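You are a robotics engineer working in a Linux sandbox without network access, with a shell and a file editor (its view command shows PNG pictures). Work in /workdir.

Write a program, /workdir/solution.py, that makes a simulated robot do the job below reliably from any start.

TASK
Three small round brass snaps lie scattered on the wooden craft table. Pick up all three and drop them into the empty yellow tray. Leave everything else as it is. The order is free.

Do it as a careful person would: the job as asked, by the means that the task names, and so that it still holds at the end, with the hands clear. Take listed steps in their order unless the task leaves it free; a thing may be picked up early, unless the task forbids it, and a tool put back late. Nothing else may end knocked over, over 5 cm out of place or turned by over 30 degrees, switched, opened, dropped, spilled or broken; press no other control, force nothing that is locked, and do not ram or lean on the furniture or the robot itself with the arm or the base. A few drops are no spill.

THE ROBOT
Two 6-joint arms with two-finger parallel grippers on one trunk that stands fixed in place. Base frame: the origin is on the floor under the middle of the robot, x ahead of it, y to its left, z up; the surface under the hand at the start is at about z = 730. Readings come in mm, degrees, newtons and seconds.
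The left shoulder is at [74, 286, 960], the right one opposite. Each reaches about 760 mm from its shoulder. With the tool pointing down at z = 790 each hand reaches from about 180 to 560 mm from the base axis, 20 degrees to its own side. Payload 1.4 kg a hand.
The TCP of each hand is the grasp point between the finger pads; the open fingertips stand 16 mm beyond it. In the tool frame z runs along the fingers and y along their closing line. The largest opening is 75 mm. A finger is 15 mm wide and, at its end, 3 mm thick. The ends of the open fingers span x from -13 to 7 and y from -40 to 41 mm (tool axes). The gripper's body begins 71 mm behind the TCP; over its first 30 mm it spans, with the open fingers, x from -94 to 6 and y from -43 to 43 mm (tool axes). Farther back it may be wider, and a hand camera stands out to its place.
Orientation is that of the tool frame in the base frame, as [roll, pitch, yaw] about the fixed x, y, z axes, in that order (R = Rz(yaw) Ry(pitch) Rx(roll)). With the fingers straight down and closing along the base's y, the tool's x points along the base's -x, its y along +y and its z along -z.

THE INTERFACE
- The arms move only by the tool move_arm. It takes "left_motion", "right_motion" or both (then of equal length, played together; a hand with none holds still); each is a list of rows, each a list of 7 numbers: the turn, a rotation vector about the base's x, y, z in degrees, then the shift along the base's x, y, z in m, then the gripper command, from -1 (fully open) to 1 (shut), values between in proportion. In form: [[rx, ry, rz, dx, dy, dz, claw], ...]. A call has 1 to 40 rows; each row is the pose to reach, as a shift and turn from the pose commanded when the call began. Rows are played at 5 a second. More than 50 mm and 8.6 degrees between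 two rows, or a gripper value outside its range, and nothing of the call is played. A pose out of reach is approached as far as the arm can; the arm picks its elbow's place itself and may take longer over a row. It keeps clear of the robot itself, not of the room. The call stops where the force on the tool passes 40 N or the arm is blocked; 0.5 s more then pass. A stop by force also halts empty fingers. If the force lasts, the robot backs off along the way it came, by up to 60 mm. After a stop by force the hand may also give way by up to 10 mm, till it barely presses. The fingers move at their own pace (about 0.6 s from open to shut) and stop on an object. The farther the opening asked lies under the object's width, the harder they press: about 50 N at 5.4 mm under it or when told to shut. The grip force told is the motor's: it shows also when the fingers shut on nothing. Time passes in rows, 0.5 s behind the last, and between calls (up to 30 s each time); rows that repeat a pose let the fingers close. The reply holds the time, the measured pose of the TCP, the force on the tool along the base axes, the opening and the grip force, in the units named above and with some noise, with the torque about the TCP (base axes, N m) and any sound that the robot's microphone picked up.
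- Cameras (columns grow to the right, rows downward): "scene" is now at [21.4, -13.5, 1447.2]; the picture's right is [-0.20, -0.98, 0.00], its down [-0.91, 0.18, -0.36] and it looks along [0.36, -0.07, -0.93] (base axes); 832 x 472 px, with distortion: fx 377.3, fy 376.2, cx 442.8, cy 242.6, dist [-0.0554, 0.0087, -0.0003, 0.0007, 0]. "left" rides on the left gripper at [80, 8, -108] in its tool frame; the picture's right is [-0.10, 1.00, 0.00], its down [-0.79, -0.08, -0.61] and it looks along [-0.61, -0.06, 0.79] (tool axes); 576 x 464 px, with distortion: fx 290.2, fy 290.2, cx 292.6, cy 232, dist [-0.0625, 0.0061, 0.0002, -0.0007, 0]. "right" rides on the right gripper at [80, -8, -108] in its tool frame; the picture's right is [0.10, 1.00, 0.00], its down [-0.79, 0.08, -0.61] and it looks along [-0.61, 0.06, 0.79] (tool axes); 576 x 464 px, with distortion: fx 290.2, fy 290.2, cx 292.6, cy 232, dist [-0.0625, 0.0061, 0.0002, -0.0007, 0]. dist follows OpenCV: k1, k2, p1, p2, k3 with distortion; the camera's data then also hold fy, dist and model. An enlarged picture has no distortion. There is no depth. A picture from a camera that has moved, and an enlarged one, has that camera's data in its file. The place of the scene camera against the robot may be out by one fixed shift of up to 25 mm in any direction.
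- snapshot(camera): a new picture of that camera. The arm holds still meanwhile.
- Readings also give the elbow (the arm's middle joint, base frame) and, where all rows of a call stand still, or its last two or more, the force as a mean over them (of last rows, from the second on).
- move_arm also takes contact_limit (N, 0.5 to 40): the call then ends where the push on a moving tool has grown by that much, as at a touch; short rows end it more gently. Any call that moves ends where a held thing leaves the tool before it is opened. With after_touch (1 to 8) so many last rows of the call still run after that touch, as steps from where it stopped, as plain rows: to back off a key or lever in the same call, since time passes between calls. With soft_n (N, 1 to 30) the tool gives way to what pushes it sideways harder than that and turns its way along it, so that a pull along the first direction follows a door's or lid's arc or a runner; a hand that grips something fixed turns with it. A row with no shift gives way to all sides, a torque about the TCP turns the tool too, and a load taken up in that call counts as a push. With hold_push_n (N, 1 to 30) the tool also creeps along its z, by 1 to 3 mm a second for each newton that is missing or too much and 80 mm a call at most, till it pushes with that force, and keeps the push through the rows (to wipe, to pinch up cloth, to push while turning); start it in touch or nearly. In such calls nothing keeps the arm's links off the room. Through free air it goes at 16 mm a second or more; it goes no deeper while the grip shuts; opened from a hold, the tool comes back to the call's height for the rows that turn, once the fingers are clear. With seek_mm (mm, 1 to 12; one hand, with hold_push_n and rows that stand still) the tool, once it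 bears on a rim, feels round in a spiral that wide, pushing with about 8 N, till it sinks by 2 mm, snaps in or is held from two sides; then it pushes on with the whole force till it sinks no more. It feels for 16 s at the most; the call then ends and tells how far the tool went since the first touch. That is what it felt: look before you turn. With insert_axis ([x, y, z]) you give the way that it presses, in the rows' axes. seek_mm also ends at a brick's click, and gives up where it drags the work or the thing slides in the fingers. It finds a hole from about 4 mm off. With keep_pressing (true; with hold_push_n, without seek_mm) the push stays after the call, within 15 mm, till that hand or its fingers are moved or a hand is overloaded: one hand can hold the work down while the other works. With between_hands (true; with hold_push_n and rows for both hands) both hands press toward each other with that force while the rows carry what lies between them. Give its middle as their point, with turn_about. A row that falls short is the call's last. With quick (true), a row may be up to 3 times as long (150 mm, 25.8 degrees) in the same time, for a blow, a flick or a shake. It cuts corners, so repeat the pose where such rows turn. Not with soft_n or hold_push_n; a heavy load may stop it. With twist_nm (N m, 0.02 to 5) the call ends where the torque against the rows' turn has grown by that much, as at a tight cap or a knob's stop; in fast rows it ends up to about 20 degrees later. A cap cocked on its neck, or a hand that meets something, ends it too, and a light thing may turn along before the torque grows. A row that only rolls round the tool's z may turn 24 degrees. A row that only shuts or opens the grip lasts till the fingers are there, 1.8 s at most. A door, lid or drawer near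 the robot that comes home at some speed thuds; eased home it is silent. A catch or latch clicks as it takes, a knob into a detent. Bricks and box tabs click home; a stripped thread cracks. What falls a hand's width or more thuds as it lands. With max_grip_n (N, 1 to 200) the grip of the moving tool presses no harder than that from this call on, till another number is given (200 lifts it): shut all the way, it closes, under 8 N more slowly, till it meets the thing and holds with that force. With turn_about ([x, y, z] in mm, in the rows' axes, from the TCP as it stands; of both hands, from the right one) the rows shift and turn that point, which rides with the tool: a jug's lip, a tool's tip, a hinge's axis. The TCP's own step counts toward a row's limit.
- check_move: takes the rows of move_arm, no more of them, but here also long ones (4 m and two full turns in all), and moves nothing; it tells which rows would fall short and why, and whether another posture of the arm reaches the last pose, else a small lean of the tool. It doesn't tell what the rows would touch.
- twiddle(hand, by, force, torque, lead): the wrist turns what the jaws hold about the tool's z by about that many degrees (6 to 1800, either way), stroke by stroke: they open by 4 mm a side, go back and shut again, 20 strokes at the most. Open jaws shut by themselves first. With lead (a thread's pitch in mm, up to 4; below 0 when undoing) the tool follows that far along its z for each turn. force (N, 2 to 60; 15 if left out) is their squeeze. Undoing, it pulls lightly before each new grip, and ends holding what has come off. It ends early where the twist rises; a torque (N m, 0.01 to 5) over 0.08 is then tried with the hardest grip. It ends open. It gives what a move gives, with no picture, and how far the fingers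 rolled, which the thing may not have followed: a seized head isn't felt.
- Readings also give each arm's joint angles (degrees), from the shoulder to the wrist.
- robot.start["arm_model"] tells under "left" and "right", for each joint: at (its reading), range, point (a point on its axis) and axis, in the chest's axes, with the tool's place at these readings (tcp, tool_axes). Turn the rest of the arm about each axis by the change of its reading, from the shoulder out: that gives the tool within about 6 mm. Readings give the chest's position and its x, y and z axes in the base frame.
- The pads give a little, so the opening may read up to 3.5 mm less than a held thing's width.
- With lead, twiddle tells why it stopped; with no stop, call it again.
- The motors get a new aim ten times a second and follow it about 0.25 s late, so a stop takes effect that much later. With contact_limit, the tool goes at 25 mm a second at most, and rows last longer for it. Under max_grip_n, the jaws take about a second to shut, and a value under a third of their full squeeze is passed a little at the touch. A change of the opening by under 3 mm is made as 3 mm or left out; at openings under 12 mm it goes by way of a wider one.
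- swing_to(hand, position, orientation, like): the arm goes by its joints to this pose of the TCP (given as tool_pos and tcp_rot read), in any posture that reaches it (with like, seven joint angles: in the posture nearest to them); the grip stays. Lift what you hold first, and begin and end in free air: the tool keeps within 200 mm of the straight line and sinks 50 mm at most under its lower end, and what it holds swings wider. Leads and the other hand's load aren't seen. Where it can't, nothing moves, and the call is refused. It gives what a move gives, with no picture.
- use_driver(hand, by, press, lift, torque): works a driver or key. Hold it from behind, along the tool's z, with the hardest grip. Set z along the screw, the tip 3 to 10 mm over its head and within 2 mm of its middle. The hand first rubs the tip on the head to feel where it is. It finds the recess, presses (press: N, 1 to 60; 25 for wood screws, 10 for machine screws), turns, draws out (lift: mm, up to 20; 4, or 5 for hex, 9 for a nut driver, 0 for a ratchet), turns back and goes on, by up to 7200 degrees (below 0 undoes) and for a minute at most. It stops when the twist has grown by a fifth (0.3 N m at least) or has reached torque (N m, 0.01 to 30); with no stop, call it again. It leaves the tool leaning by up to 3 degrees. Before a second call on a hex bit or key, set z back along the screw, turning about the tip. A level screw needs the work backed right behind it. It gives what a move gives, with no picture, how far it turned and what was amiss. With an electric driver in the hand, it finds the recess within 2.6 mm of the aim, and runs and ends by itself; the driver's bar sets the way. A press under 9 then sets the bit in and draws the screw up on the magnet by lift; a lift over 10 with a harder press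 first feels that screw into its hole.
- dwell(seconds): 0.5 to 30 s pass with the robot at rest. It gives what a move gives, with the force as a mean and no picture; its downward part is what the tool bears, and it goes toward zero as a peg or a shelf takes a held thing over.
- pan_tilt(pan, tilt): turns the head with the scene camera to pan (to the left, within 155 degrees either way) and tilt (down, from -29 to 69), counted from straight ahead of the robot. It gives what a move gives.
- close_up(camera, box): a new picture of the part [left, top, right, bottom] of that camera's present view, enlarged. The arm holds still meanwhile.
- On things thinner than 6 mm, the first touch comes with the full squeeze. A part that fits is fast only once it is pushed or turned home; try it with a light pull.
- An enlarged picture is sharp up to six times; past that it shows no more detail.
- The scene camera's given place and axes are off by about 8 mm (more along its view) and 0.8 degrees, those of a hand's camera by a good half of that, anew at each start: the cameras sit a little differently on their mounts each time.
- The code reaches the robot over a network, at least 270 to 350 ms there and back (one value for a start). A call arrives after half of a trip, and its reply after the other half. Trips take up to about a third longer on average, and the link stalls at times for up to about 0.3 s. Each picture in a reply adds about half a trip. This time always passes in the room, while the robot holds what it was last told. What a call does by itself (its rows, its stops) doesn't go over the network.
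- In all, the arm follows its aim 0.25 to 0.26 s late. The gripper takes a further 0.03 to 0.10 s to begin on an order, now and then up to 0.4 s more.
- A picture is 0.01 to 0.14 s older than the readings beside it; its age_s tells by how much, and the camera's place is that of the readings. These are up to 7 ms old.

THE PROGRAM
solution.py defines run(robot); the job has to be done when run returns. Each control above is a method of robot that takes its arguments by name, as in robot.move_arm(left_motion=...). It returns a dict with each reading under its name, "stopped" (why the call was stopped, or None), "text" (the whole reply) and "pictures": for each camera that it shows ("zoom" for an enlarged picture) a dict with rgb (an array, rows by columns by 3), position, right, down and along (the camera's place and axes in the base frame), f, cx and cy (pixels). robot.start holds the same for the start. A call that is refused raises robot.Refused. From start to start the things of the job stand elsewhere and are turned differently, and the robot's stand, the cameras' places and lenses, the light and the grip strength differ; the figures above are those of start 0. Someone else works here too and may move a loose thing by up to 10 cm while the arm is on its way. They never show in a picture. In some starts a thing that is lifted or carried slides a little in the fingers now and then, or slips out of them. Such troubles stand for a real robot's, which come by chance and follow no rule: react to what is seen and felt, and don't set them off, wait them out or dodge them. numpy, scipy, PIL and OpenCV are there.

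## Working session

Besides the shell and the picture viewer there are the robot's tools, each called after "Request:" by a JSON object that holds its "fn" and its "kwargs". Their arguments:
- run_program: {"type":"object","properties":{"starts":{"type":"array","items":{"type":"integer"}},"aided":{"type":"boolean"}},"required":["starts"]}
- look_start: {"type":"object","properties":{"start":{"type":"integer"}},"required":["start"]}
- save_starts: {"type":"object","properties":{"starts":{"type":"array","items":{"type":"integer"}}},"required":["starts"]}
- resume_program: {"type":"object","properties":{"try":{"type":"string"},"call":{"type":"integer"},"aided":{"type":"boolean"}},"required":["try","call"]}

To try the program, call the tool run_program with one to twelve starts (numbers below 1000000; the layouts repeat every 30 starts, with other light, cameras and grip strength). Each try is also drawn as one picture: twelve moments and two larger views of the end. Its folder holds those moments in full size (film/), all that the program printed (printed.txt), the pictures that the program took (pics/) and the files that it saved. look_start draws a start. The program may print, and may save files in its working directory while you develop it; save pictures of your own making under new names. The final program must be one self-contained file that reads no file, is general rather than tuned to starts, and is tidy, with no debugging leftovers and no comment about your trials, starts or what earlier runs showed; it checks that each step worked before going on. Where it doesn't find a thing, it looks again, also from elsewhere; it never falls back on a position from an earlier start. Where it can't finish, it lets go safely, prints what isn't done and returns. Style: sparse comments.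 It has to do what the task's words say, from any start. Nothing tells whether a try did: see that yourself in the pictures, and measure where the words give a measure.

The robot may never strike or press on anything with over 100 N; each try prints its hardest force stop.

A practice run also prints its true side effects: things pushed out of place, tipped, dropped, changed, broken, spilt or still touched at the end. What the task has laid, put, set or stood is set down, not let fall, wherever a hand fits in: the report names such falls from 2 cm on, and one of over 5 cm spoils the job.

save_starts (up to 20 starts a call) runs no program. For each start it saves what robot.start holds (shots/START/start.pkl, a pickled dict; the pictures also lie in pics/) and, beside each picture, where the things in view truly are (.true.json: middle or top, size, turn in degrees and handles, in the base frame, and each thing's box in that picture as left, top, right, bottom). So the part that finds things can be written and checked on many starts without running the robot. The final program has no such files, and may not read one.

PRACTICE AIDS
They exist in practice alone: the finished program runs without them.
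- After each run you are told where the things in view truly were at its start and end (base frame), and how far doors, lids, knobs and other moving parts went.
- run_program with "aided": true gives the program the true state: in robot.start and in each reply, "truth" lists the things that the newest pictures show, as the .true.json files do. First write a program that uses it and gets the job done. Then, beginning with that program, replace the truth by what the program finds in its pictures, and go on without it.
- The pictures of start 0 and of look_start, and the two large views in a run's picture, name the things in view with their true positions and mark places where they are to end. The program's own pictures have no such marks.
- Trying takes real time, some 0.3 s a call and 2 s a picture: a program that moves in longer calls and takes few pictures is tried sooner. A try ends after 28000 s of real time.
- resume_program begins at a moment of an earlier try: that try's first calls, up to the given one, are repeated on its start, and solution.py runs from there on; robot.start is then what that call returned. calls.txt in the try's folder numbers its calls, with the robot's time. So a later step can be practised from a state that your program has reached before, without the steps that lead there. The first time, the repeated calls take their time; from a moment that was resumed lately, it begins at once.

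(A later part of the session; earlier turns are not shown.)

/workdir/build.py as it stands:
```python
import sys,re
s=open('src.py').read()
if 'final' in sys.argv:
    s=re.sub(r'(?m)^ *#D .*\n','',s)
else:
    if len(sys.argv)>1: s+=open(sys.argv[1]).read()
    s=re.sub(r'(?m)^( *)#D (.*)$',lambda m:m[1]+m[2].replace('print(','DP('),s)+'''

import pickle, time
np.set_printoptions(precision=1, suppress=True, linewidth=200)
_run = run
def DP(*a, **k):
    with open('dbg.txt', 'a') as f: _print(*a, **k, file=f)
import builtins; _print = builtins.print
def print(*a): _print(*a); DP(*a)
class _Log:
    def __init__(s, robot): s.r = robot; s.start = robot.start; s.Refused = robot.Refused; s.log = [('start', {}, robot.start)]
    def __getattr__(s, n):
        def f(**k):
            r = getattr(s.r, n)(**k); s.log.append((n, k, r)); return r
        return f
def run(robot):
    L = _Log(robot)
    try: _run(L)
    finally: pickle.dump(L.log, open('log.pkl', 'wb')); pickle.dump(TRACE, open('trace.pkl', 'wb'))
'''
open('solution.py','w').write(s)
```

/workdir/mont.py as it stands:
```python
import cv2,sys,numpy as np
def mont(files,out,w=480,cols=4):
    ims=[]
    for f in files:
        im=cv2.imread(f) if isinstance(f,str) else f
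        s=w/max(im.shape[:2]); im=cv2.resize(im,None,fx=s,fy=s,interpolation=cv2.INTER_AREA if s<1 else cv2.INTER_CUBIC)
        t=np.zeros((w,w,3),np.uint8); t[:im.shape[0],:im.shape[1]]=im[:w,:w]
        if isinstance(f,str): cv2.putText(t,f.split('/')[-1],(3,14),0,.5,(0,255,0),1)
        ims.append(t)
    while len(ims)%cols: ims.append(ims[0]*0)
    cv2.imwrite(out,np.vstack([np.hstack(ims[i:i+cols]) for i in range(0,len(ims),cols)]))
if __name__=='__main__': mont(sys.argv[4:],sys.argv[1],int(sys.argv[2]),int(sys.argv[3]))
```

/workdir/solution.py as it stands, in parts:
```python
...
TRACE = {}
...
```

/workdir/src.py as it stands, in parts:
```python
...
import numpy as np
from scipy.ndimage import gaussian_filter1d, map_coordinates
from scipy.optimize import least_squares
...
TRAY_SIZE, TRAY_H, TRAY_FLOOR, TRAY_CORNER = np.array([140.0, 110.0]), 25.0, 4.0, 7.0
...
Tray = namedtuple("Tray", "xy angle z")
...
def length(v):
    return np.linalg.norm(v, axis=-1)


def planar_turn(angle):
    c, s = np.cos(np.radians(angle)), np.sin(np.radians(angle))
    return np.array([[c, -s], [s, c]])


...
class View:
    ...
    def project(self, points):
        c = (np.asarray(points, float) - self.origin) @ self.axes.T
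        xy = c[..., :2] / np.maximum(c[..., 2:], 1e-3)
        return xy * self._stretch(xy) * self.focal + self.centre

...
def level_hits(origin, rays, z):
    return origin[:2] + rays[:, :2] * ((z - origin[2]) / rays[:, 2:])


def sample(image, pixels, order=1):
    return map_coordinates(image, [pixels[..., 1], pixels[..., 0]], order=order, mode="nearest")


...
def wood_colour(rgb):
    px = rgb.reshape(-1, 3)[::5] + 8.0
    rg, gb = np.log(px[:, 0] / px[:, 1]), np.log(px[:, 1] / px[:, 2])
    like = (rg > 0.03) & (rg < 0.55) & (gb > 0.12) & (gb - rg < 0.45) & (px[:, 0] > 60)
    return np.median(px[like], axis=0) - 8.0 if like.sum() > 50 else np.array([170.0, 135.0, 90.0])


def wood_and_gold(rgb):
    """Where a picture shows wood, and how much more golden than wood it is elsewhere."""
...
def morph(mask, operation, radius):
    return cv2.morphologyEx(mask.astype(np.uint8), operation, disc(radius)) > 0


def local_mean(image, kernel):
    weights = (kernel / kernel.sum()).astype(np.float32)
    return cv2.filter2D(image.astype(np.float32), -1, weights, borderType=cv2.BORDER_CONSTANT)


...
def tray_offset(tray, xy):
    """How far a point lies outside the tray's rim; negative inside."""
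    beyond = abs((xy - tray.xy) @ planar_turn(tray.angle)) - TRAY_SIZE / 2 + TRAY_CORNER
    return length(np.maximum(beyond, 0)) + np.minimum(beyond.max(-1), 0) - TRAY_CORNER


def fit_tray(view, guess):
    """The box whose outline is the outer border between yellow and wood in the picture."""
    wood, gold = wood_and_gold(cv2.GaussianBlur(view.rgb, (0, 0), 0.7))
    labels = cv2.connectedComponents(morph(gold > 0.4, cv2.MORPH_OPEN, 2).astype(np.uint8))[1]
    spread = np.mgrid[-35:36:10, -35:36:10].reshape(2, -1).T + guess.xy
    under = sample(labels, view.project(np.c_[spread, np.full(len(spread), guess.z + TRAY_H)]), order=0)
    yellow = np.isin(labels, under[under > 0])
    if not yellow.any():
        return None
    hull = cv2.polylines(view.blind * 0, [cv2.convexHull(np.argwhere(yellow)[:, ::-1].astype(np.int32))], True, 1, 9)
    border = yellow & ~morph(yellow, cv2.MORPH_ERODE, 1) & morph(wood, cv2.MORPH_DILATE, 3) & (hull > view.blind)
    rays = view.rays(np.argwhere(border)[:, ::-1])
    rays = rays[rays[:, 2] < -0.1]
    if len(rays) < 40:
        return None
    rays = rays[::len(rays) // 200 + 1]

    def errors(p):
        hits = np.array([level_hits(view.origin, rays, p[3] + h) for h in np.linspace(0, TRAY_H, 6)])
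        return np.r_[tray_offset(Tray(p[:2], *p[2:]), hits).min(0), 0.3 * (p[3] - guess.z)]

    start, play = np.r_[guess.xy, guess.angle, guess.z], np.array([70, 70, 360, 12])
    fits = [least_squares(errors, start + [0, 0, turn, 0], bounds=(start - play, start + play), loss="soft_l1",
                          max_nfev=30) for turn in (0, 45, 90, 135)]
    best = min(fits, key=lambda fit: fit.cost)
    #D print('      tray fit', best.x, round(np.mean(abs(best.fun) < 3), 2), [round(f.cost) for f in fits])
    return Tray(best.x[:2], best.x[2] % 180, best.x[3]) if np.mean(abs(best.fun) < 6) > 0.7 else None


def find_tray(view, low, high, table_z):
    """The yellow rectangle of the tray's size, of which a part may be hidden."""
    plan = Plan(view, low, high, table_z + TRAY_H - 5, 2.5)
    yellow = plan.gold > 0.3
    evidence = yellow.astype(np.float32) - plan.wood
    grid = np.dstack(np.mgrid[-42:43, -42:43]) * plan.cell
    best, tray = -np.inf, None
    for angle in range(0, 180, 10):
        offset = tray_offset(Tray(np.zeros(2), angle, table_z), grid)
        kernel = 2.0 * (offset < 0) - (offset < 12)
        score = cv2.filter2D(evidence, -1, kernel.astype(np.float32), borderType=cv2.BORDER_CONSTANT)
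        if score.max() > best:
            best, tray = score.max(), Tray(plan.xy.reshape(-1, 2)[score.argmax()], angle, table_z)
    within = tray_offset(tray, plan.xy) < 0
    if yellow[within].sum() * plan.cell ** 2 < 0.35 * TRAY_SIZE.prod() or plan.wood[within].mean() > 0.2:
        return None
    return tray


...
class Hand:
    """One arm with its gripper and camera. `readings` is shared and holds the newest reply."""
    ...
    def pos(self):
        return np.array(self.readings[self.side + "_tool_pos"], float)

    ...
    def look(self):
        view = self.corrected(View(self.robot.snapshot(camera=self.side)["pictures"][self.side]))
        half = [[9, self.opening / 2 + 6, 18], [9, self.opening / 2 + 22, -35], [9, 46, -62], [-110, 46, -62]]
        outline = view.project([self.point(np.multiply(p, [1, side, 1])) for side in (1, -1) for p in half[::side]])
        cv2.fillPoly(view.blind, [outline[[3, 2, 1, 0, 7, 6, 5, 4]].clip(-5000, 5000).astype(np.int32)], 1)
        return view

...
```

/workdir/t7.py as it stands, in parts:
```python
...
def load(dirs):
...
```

View /workdir/pics/m.png

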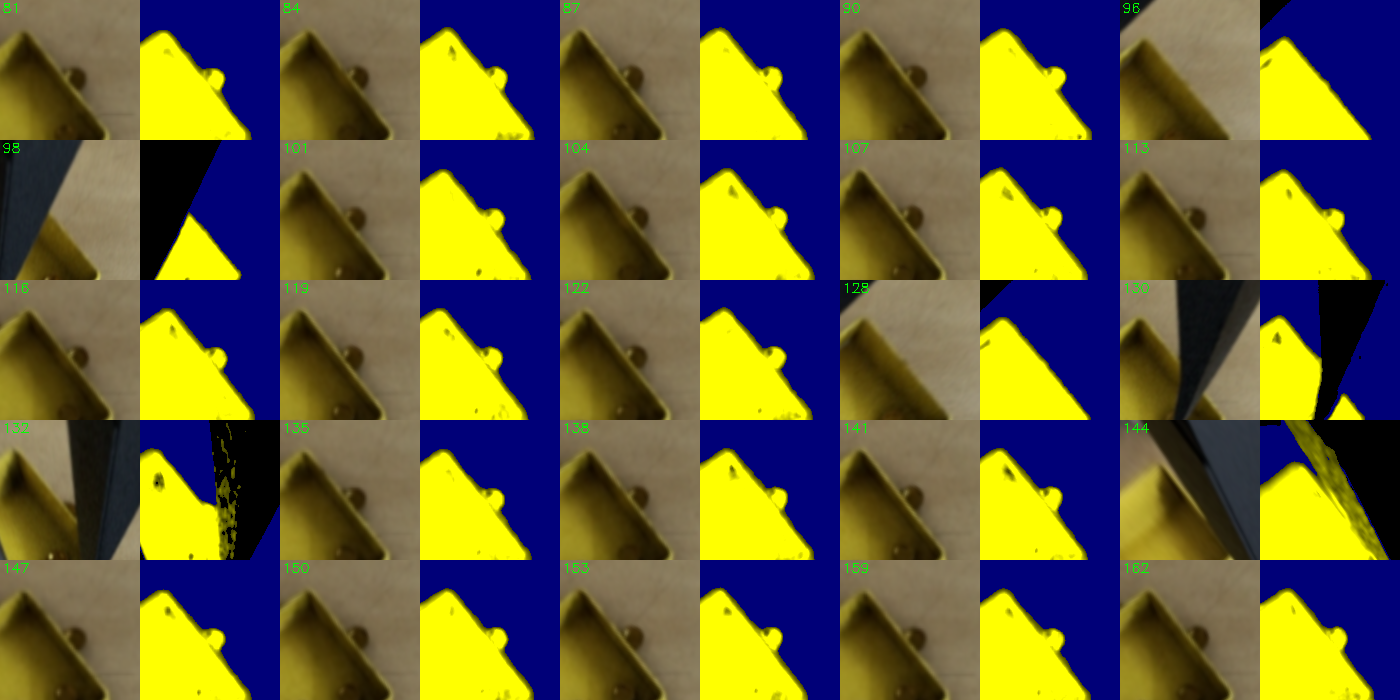

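```bash
cd /workdir && cp src.py src_v1.py && cp solution.py sol_v1.py && python3 - <<'E'
s=open('src.py').read()
def rep(a,b,n=1):
    global s
    assert s.count(a)==n,(a,s.count(a))
    s=s.replace(a,b)
a=s.index('def fit_tray'); b=s.index('def find_tray')
s=s[:a]+'''def outline_offset(tray, origin, rays):
    """How far rays pass outside the tray; negative where they meet it."""
    return tray_offset(tray, np.array([level_hits(origin, rays, tray.z + h) for h in np.linspace(0, TRAY_H, 6)])).min(0)


def fit_tray(view, guess):
    """The box whose outline is the outer border between yellow and wood in the picture."""
    wood, gold = wood_and_gold(cv2.GaussianBlur(view.rgb, (0, 0), 0.7))
    labels = cv2.connectedComponents(morph(gold > 0.4, cv2.MORPH_OPEN, 2).astype(np.uint8))[1]
    spread = np.mgrid[-35:36:10, -35:36:10].reshape(2, -1).T + guess.xy
    under = sample(labels, view.project(np.c_[spread, np.full(len(spread), guess.z + TRAY_H)]), order=0)
    yellow = binary_fill_holes(np.isin(labels, under[under > 0]))
    beside = morph(morph(wood, cv2.MORPH_OPEN, 5), cv2.MORPH_DILATE, 3) & (view.blind == 0)
    rays = view.rays(np.argwhere(yellow & ~morph(yellow, cv2.MORPH_ERODE, 1) & beside)[:, ::-1])
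    rays = rays[rays[:, 2] < -0.1]
    if len(rays) < 40:
        return None
    rays = rays[::len(rays) // 200 + 1]

    def errors(p):
        return np.r_[outline_offset(Tray(p[:2], *p[2:]), view.origin, rays), 0.3 * (p[3] - guess.z)]

    start, play = np.r_[guess.xy, guess.angle, guess.z], np.array([70, 70, 360, 12])
    fits = [least_squares(errors, start + [0, 0, turn, 0], bounds=(start - play, start + play), loss="cauchy",
                          f_scale=2.0, max_nfev=40) for turn in (0, 45, 90, 135)]
    best = min(fits, key=lambda fit: fit.cost)
    #D print('      tray fit', best.x, round(np.mean(abs(best.fun) < 3), 2), [round(f.cost) for f in fits]); TRACE['fit'] = np.mean(abs(best.fun) < 3)
    return Tray(best.x[:2], best.x[2] % 180, best.x[3]) if np.mean(abs(best.fun) < 6) > 0.7 else None


'''+s[b:]
rep('import gaussian_filter1d','import binary_fill_holes, gaussian_filter1d')
open('src.py','w').write(s)
E
python3 build.py; cat > t17.py <<'E'
import pickle,numpy as np,cv2,sys,glob,re
import solution as S, sol_v1 as O
from solution import *
from builtins import print
S.DP=O.DP=lambda *a,**k:None
cv2.setNumThreads(1)
def job(d):
    L=pickle.load(open(d+'/log.pkl','rb'));out=[]
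    for i,(n,k,r) in enumerate(L):
        if n=='snapshot' and k['camera']!='scene' and i<130:
            c=k['camera'];rd={}
            for _,_,q in L[:i+1]: rd.update(q)
            if rd[c+'_opening']>27: continue
            class R: start=L[0][2]; snapshot=staticmethod(lambda camera:r)
            h=Hand(R,c,dict(L[0][2]));h.readings=rd;v=h.look()
            g=find_tray(v,h.pos[:2]-240,h.pos[:2]+240,730.)
            if g is None: out.append((d,i,'none'));continue
            a=O.fit_tray(v,g);b=fit_tray(v,g)
            out.append((d,i,a and b and (round(float(length(a.xy-b.xy)),1),round((a.angle-b.angle+90)%180-90),round(a.z-b.z)),round(TRACE['fit'],2),a is None,b is None))
    return out
if __name__=='__main__':
    from multiprocessing import Pool
    with Pool(2) as p: R=sum(p.map(job,sorted(sum([glob.glob(f'runs/{a}_*') for a in sys.argv[1:]],[]))),[])
    print(len(R),np.percentile([r[2][0] for r in R if r[2] and r[2]!='none'],[50,90]),np.percentile([r[3] for r in R if len(r)>3],[0,10,50]))
    for r in R: 
        if not r[2] or r[2]=='none' or r[2][0]>3.5: print(r)
E
time python3 t17.py 011 012 013
```

```text
multiprocessing.pool.RemoteTraceback: 
"""
Traceback (most recent call last):
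  File "/workdir/t17.py", line 19, in job
    out.append((d,i,a and b and (round(float(length(a.xy-b.xy)),1),round((a.angle-b.angle+90)%180-90),round(a.z-b.z)),round(TRACE['fit'],2),a is None,b is None))
                                                                                                                            ~~~~~^^^^^^^
KeyError: 'fit'
"""

The above exception was the direct cause of the following exception:

Traceback (most recent call last):
  File "/workdir/t17.py", line 23, in <module>
    with Pool(2) as p: R=sum(p.map(job,sorted(sum([glob.glob(f'runs/{a}_*') for a in sys.argv[1:]],[]))),[])
                             ~~~~~^^^^^^^^^^^^^^^^^^^^^^^^^^^^^^^^^^^^^^^^^^^^^^^^^^^^^^^^^^^^^^^^^^^^^^
KeyError: 'fit'

real	0m23.274s
user	0m37.661s
sys	0m1.802s
```

```bash
cd /workdir && cat > t17.py <<'E'
import pickle,numpy as np,cv2,sys,glob,re
import solution as S, sol_v1 as O
from solution import *
from builtins import print
S.DP=O.DP=lambda *a,**k:None
cv2.setNumThreads(1)
def load(d):
    L=pickle.load(open(d+'/log.pkl','rb'));out=[];rd={}
    for i,(n,k,r) in enumerate(L):
        rd.update(r)
        if n=='snapshot' and k['camera']!='scene' and i<130:
            c=k['camera']
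            if rd[c+'_opening']>27: continue
            class R: start=L[0][2]; snapshot=staticmethod(lambda camera:r)
            h=Hand(R,c,dict(L[0][2]));h.readings=rd;v=h.look()
            g=find_tray(v,h.pos[:2]-240,h.pos[:2]+240,730.)
            a=g and O.fit_tray(v,g);v.rgb=v.rgb.astype(np.uint8)
            out.append((d[5:],i,v,g,a and Tray(*a)))
    return out
def job(e):
    d,i,v,g,a=e;v.rgb=v.rgb.astype(np.float32);TRACE['fit']=-1
    b=g and fit_tray(v,g)
    return (d,i,a and b and (round(float(length(a.xy-b.xy)),1),round((a.angle-b.angle+90)%180-90),round(a.z-b.z)),round(float(TRACE['fit']),2),a is None,b is None)
if __name__=='__main__':
    from multiprocessing import Pool
    with Pool(2) as p:
        if len(sys.argv)>1: pickle.dump(sum(p.map(load,sorted(sum([glob.glob(f'runs/{a}_*') for a in sys.argv[1:]],[]))),[]),open('hv.pkl','wb'))
        R=p.map(job,pickle.load(open('hv.pkl','rb')))
    print(len(R),np.percentile([r[2][0] for r in R if r[2]],[50,90]),np.percentile([r[3]*100 for r in R],[0,10,50]))
    for r in [r for r in R if not r[2] or r[2][0]>3.5][:30]: print(r)
E
time python3 t17.py 011 012 013
```

```text
132 [0.6 4.6] [-100.   89.   99.]
('011_start10', 41, None, -1.0, False, True)
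('011_start10', 67, (4.1, 2, 0), 0.99, False, False)
('012_start15', 78, (5.5, -1, -3), 1.0, False, False)
('012_start16', 48, (4.4, 4, -2), 0.9, False, False)
('012_start17', 78, (5.3, -5, 1), 1.0, False, False)
('012_start19', 54, (10.2, 83, 12), 1.0, False, False)
('012_start19', 56, (6.4, 0, -10), 1.0, False, False)
('012_start20', 61, (53.3, 5, 1), 0.95, False, False)
('012_start23', 78, (3.6, 0, -1), 0.89, False, False)
('013_start13', 46, (10.5, -90, -11), 0.9, False, False)
('013_start13', 50, (10.7, 1, 10), 0.89, False, False)
('013_start13', 103, (9.3, 90, -9), 0.89, False, False)
('013_start13', 105, (9.9, 90, -9), 0.9, False, False)
('013_start13', 109, (11.3, 1, 9), 0.91, False, False)
('013_start20', 48, (11.4, 0, 11), 0.86, False, False)
('013_start20', 50, (14.0, 0, 12), 0.81, False, False)
('013_start26', 74, (4.7, 0, 13), 0.92, False, False)
('013_start26', 99, (4.5, 0, 7), 0.95, False, False)
('013_start27', 96, (4.6, -1, 1), 0.96, False, False)
('013_start27', 98, (3.9, -7, 1), 0.89, False, False)
real	0m28.274s
user	0m48.800s
sys	0m2.045s
```

```bash
cd /workdir && cat > t18.py <<'E'
import sys;K=eval(sys.argv[1]);sys.argv=sys.argv[:1]
from t17 import *
from mont import mont
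ims=[]
for d,i,v,g,a in pickle.load(open('hv.pkl','rb')):
    if (d,i) in K:
        im=v.rgb[...,::-1].copy();v.rgb=v.rgb.astype(np.float32);b=fit_tray(v,g)
        for t,c in ((a,(0,0,255)),(b,(0,255,0))):
            if t:
                for h in (0,25):
                    P=np.c_[t.xy+(np.array([[1,1],[1,-1],[-1,-1],[-1,1]])*TRAY_SIZE/2)@planar_turn(t.angle).T,[t.z+h]*4]
                    cv2.polylines(im,[v.project(P).astype(np.int32)],True,c,1)
        cv2.putText(im,f'{d} {i}',(3,20),0,.7,(255,255,255),2);ims.append(im)
mont(ims,'pics/m.png',400,3)
E
python3 t18.py "[('011_start10',41),('012_start19',54),('012_start20',61),('013_start13',46),('013_start20',50),('013_start26',74)]"
```

```text
(no output)
```

View /workdir/pics/m.png

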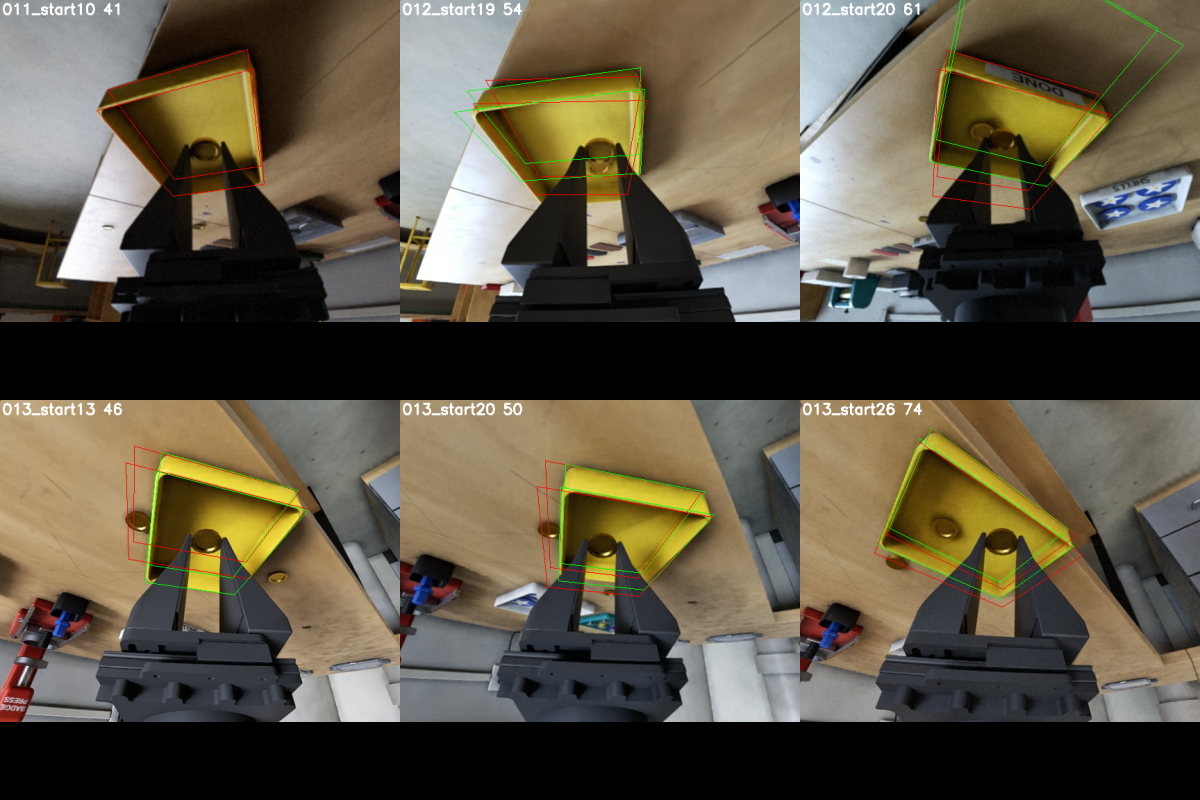

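```bash
cd /workdir && python3 - <<'E'
s=open('src.py').read()
def rep(a,b,n=1):
    global s
    assert s.count(a)==n,(a,s.count(a))
    s=s.replace(a,b)
rep('''    beside = morph(morph(wood, cv2.MORPH_OPEN, 5), cv2.MORPH_DILATE, 3) & (view.blind == 0)
    rays = view.rays(np.argwhere(yellow & ~morph(yellow, cv2.MORPH_ERODE, 1) & beside)[:, ::-1])
''','''    rays = view.rays(np.argwhere(yellow & ~morph(yellow, cv2.MORPH_ERODE, 1) & (view.blind == 0))[:, ::-1])
''')
rep('''    """The box whose outline is the outer border between yellow and wood in the picture."""
    wood, gold = wood_and_gold(cv2.GaussianBlur(view.rgb, (0, 0), 0.7))
''','''    """The box whose outline is the outer border of the yellow in the picture."""
    gold = wood_and_gold(cv2.GaussianBlur(view.rgb, (0, 0), 0.7))[1]
''')
open('src.py','w').write(s)
E
python3 build.py; python3 t17.py
```

```text
132 [0.9 9.5] [50.  67.2 87. ]
('011_start10', 41, (6.8, 0, 15), 0.61, False, False)
('011_start10', 43, (11.1, 0, 5), 0.62, False, False)
('011_start10', 65, (9.0, 1, 0), 0.69, False, False)
('011_start10', 89, (8.6, 0, 0), 0.69, False, False)
('011_start10', 91, (5.5, -3, 0), 0.7, False, False)
('011_start6', 76, (6.6, 3, 4), 0.82, False, False)
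('011_start8', 74, (7.6, 0, 0), 0.74, False, False)
('011_start9', 54, None, 0.66, False, True)
('012_start13', 76, (3.9, 0, 2), 0.86, False, False)
('012_start16', 24, None, 0.63, False, True)
('012_start16', 26, (6.6, 1, -1), 0.66, False, False)
('012_start16', 48, (14.8, 1, -2), 0.65, False, False)
('012_start16', 50, (13.6, -1, 9), 0.75, False, False)
('012_start19', 56, (10.0, 90, -20), 0.72, False, False)
('012_start19', 89, (3.8, 2, 2), 0.82, False, False)
('012_start19', 91, (4.9, -3, -2), 0.71, False, False)
('012_start20', 61, (9.6, 3, 0), 0.67, False, False)
('012_start23', 26, None, 0.66, False, True)
('012_start23', 78, (6.3, 0, -1), 0.89, False, False)
('012_start24', 52, (4.9, -2, 2), 0.87, False, False)
('012_start24', 54, (5.9, -5, 1), 0.8, False, False)
('012_start25', 60, (12.8, -1, 7), 0.74, False, False)
('012_start25', 62, (7.1, -2, 3), 0.91, False, False)
('012_start25', 84, (11.6, -1, 7), 0.76, False, False)
('013_start13', 46, (10.2, -90, -12), 0.86, False, False)
('013_start13', 50, (10.6, 1, 10), 0.86, False, False)
('013_start13', 81, (18.1, 89, 0), 0.5, False, False)
('013_start13', 103, (9.1, 90, -9), 0.88, False, False)
('013_start13', 105, (9.5, -90, -9), 0.85, False, False)
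('013_start13', 109, (11.0, 1, 9), 0.87, False, False)
```

```bash
cd /workdir && python3 - <<'E'
s=open('src.py').read()
def rep(a,b,n=1):
    global s
    assert s.count(a)==n,(a,s.count(a))
    s=s.replace(a,b)
rep('''    rays = view.rays(np.argwhere(yellow & ~morph(yellow, cv2.MORPH_ERODE, 1) & (view.blind == 0))[:, ::-1])
''','''    grey = (soft[..., 0] < 1.25 * soft[..., 2]) & (soft[..., 0] < wood_colour(soft)[0])
    border = yellow & ~morph(yellow, cv2.MORPH_ERODE, 1) & ~morph(grey, cv2.MORPH_DILATE, 5) & (view.blind == 0)
    rays = view.rays(np.argwhere(border)[:, ::-1])
''')
rep('''    """The box whose outline is the outer border of the yellow in the picture."""
    gold = wood_and_gold(cv2.GaussianBlur(view.rgb, (0, 0), 0.7))[1]
''','''    """The box whose outline is the border of the yellow in the picture, except where fingers or a label cover it."""
    soft = cv2.GaussianBlur(view.rgb, (0, 0), 0.7)
    gold = wood_and_gold(soft)[1]
''')
rep("TRACE['fit'] = np.mean(abs(best.fun) < 3)","TRACE['fit'] = np.mean(abs(best.fun) < 3); TRACE['border'] = np.argwhere(border)")
open('src.py','w').write(s)
E
python3 build.py; python3 t17.py; sed -i "s/^        for t,c in/        im[tuple(TRACE['border'].T)]=(255,0,255)\n        for t,c in/" t18.py
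```

```text
132 [0.7 6.3] [50.  70.1 87.5]
('011_start10', 41, None, 0.63, False, True)
('011_start10', 43, (10.4, 0, 5), 0.55, False, False)
('011_start8', 74, (7.4, 0, 0), 0.72, False, False)
('011_start9', 54, None, 0.66, False, True)
('012_start13', 76, (3.9, 0, 2), 0.86, False, False)
('012_start15', 78, (5.4, -1, -3), 0.98, False, False)
('012_start16', 48, None, 0.64, False, True)
('012_start19', 26, (3.9, 1, 5), 0.85, False, False)
('012_start19', 54, (5.8, -7, 0), 0.74, False, False)
('012_start19', 56, (10.0, 90, -20), 0.72, False, False)
('012_start19', 91, (6.3, 0, -1), 0.69, False, False)
('012_start23', 26, None, 0.66, False, True)
('012_start23', 78, (6.3, 0, -1), 0.89, False, False)
('012_start24', 52, (4.9, -2, 2), 0.87, False, False)
('012_start24', 54, (5.9, -5, 1), 0.8, False, False)
('013_start13', 46, (10.2, -90, -12), 0.86, False, False)
('013_start13', 50, (10.6, 1, 10), 0.86, False, False)
('013_start13', 81, (18.1, 89, 0), 0.5, False, False)
('013_start13', 103, (9.1, 90, -9), 0.88, False, False)
('013_start13', 105, (9.5, -90, -9), 0.85, False, False)
('013_start13', 109, (11.0, 1, 9), 0.87, False, False)
('013_start20', 48, (11.2, 0, 11), 0.88, False, False)
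('013_start20', 50, (14.0, 0, 12), 0.84, False, False)
('013_start26', 74, (4.6, 0, 13), 0.9, False, False)
('013_start26', 99, (4.5, -1, 7), 0.7, False, False)
('013_start27', 96, (6.7, 0, 0), 0.56, False, False)
('013_start27', 98, None, 0.57, False, True)
```

```bash
cd /workdir && sed -i 's/mont(ims,.*/mont([im[:330] for im in ims],"pics\/m.png",480,3);cv2.imwrite("pics\/m.png",np.vstack([cv2.imread("pics\/m.png")[a:a+275] for a in range(0,160*len(ims),480)]))/' t18.py && python3 t18.py "[('011_start10',43),('012_start19',56),('011_start9',54),('012_start16',48),('012_start23',26),('013_start27',98)]"
```

```text
(no output)
```

View /workdir/pics/m.png

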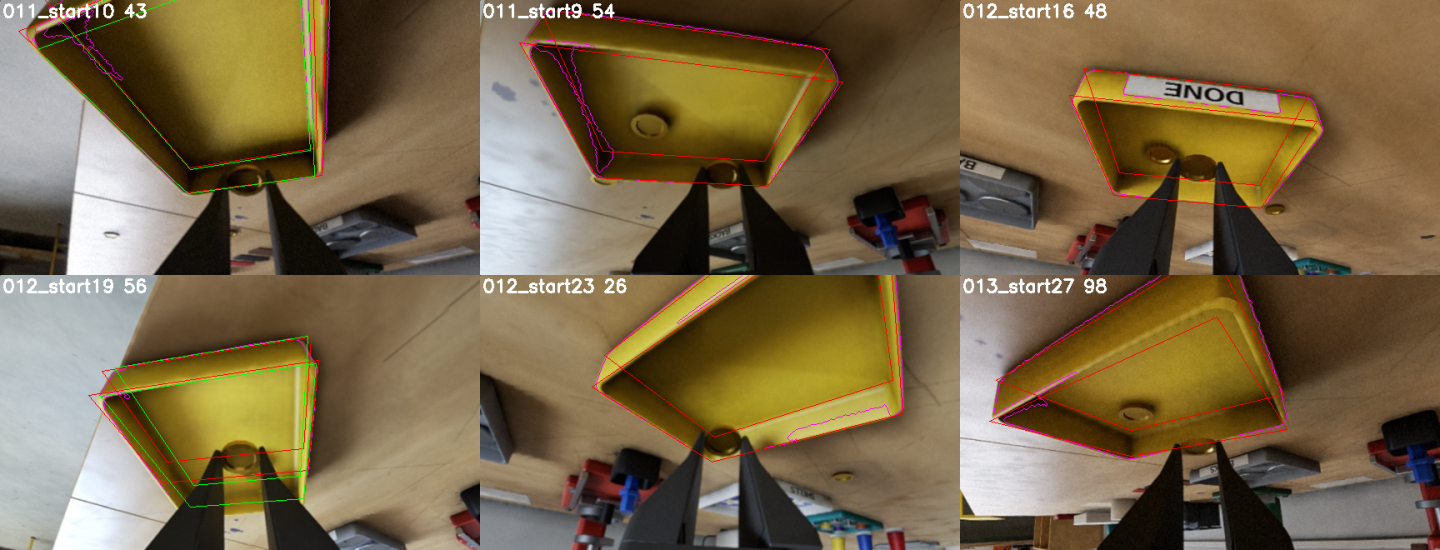

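```bash
cd /workdir && python3 - <<'E'
s=open('src.py').read()
def rep(a,b,n=1):
    global s
    assert s.count(a)==n,(a,s.count(a))
    s=s.replace(a,b)
a=s.index('def fit_tray'); b=s.index('    rays = rays[rays[:, 2] < -0.1]')
s=s[:a]+'''def fit_tray(view, guess):
    """The box whose outline is the outer border of the yellow in the picture."""
    soft = cv2.GaussianBlur(view.rgb, (0, 0), 0.7)
    labels = cv2.connectedComponents(morph(wood_and_gold(soft)[1] > 0.4, cv2.MORPH_OPEN, 2).astype(np.uint8))[1]
    spread = np.mgrid[-35:36:10, -35:36:10].reshape(2, -1).T + guess.xy
    under = sample(labels, view.project(np.c_[spread, np.full(len(spread), guess.z + TRAY_H)]), order=0)
    yellow = np.isin(labels, under[under > 0])
    # Only what a large ball can touch from outside counts, and nothing beside the grey fingers.
    outer = distance_from(distance_from(np.pad(yellow, 100)) > 90)[100:-100, 100:-100] < 93
    grey = (soft[..., 0] < 1.25 * soft[..., 2]) & (soft[..., 0] < wood_colour(soft)[0])
    border = yellow & ~morph(yellow, cv2.MORPH_ERODE, 1) & outer & (distance_from(grey) > 5) & (view.blind == 0)
    rays = view.rays(np.argwhere(border)[:, ::-1])
'''+s[b:]
rep('import binary_fill_holes, gaussian_filter1d','import gaussian_filter1d')
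rep('''def local_mean(''','''def distance_from(mask):
    return cv2.distanceTransform((~mask).astype(np.uint8), cv2.DIST_L2, cv2.DIST_MASK_PRECISE)


def local_mean(''')
open('src.py','w').write(s)
E
python3 build.py; python3 t17.py
```

```text
132 [0.4 3.7] [71.  82.1 95. ]
('011_start8', 74, (7.3, 0, 0), 0.73, False, False)
('012_start15', 78, (4.9, -1, -3), 0.95, False, False)
('012_start16', 50, (5.8, -3, 4), 0.84, False, False)
('012_start19', 54, (6.4, 83, 20), 0.84, False, False)
('012_start23', 78, (6.2, 0, -1), 0.88, False, False)
('013_start13', 50, (10.8, 1, 10), 0.94, False, False)
('013_start13', 81, (21.2, -89, -1), 0.73, False, False)
('013_start13', 103, (9.5, 90, -9), 0.93, False, False)
('013_start13', 109, (11.4, 1, 9), 0.91, False, False)
('013_start20', 48, (11.5, 0, 11), 0.91, False, False)
('013_start20', 50, (14.2, 1, 13), 0.93, False, False)
('013_start26', 74, (4.6, 0, 12), 0.93, False, False)
('013_start26', 99, (3.7, 0, 6), 0.87, False, False)
('013_start27', 96, (6.4, 0, 0), 0.71, False, False)
```

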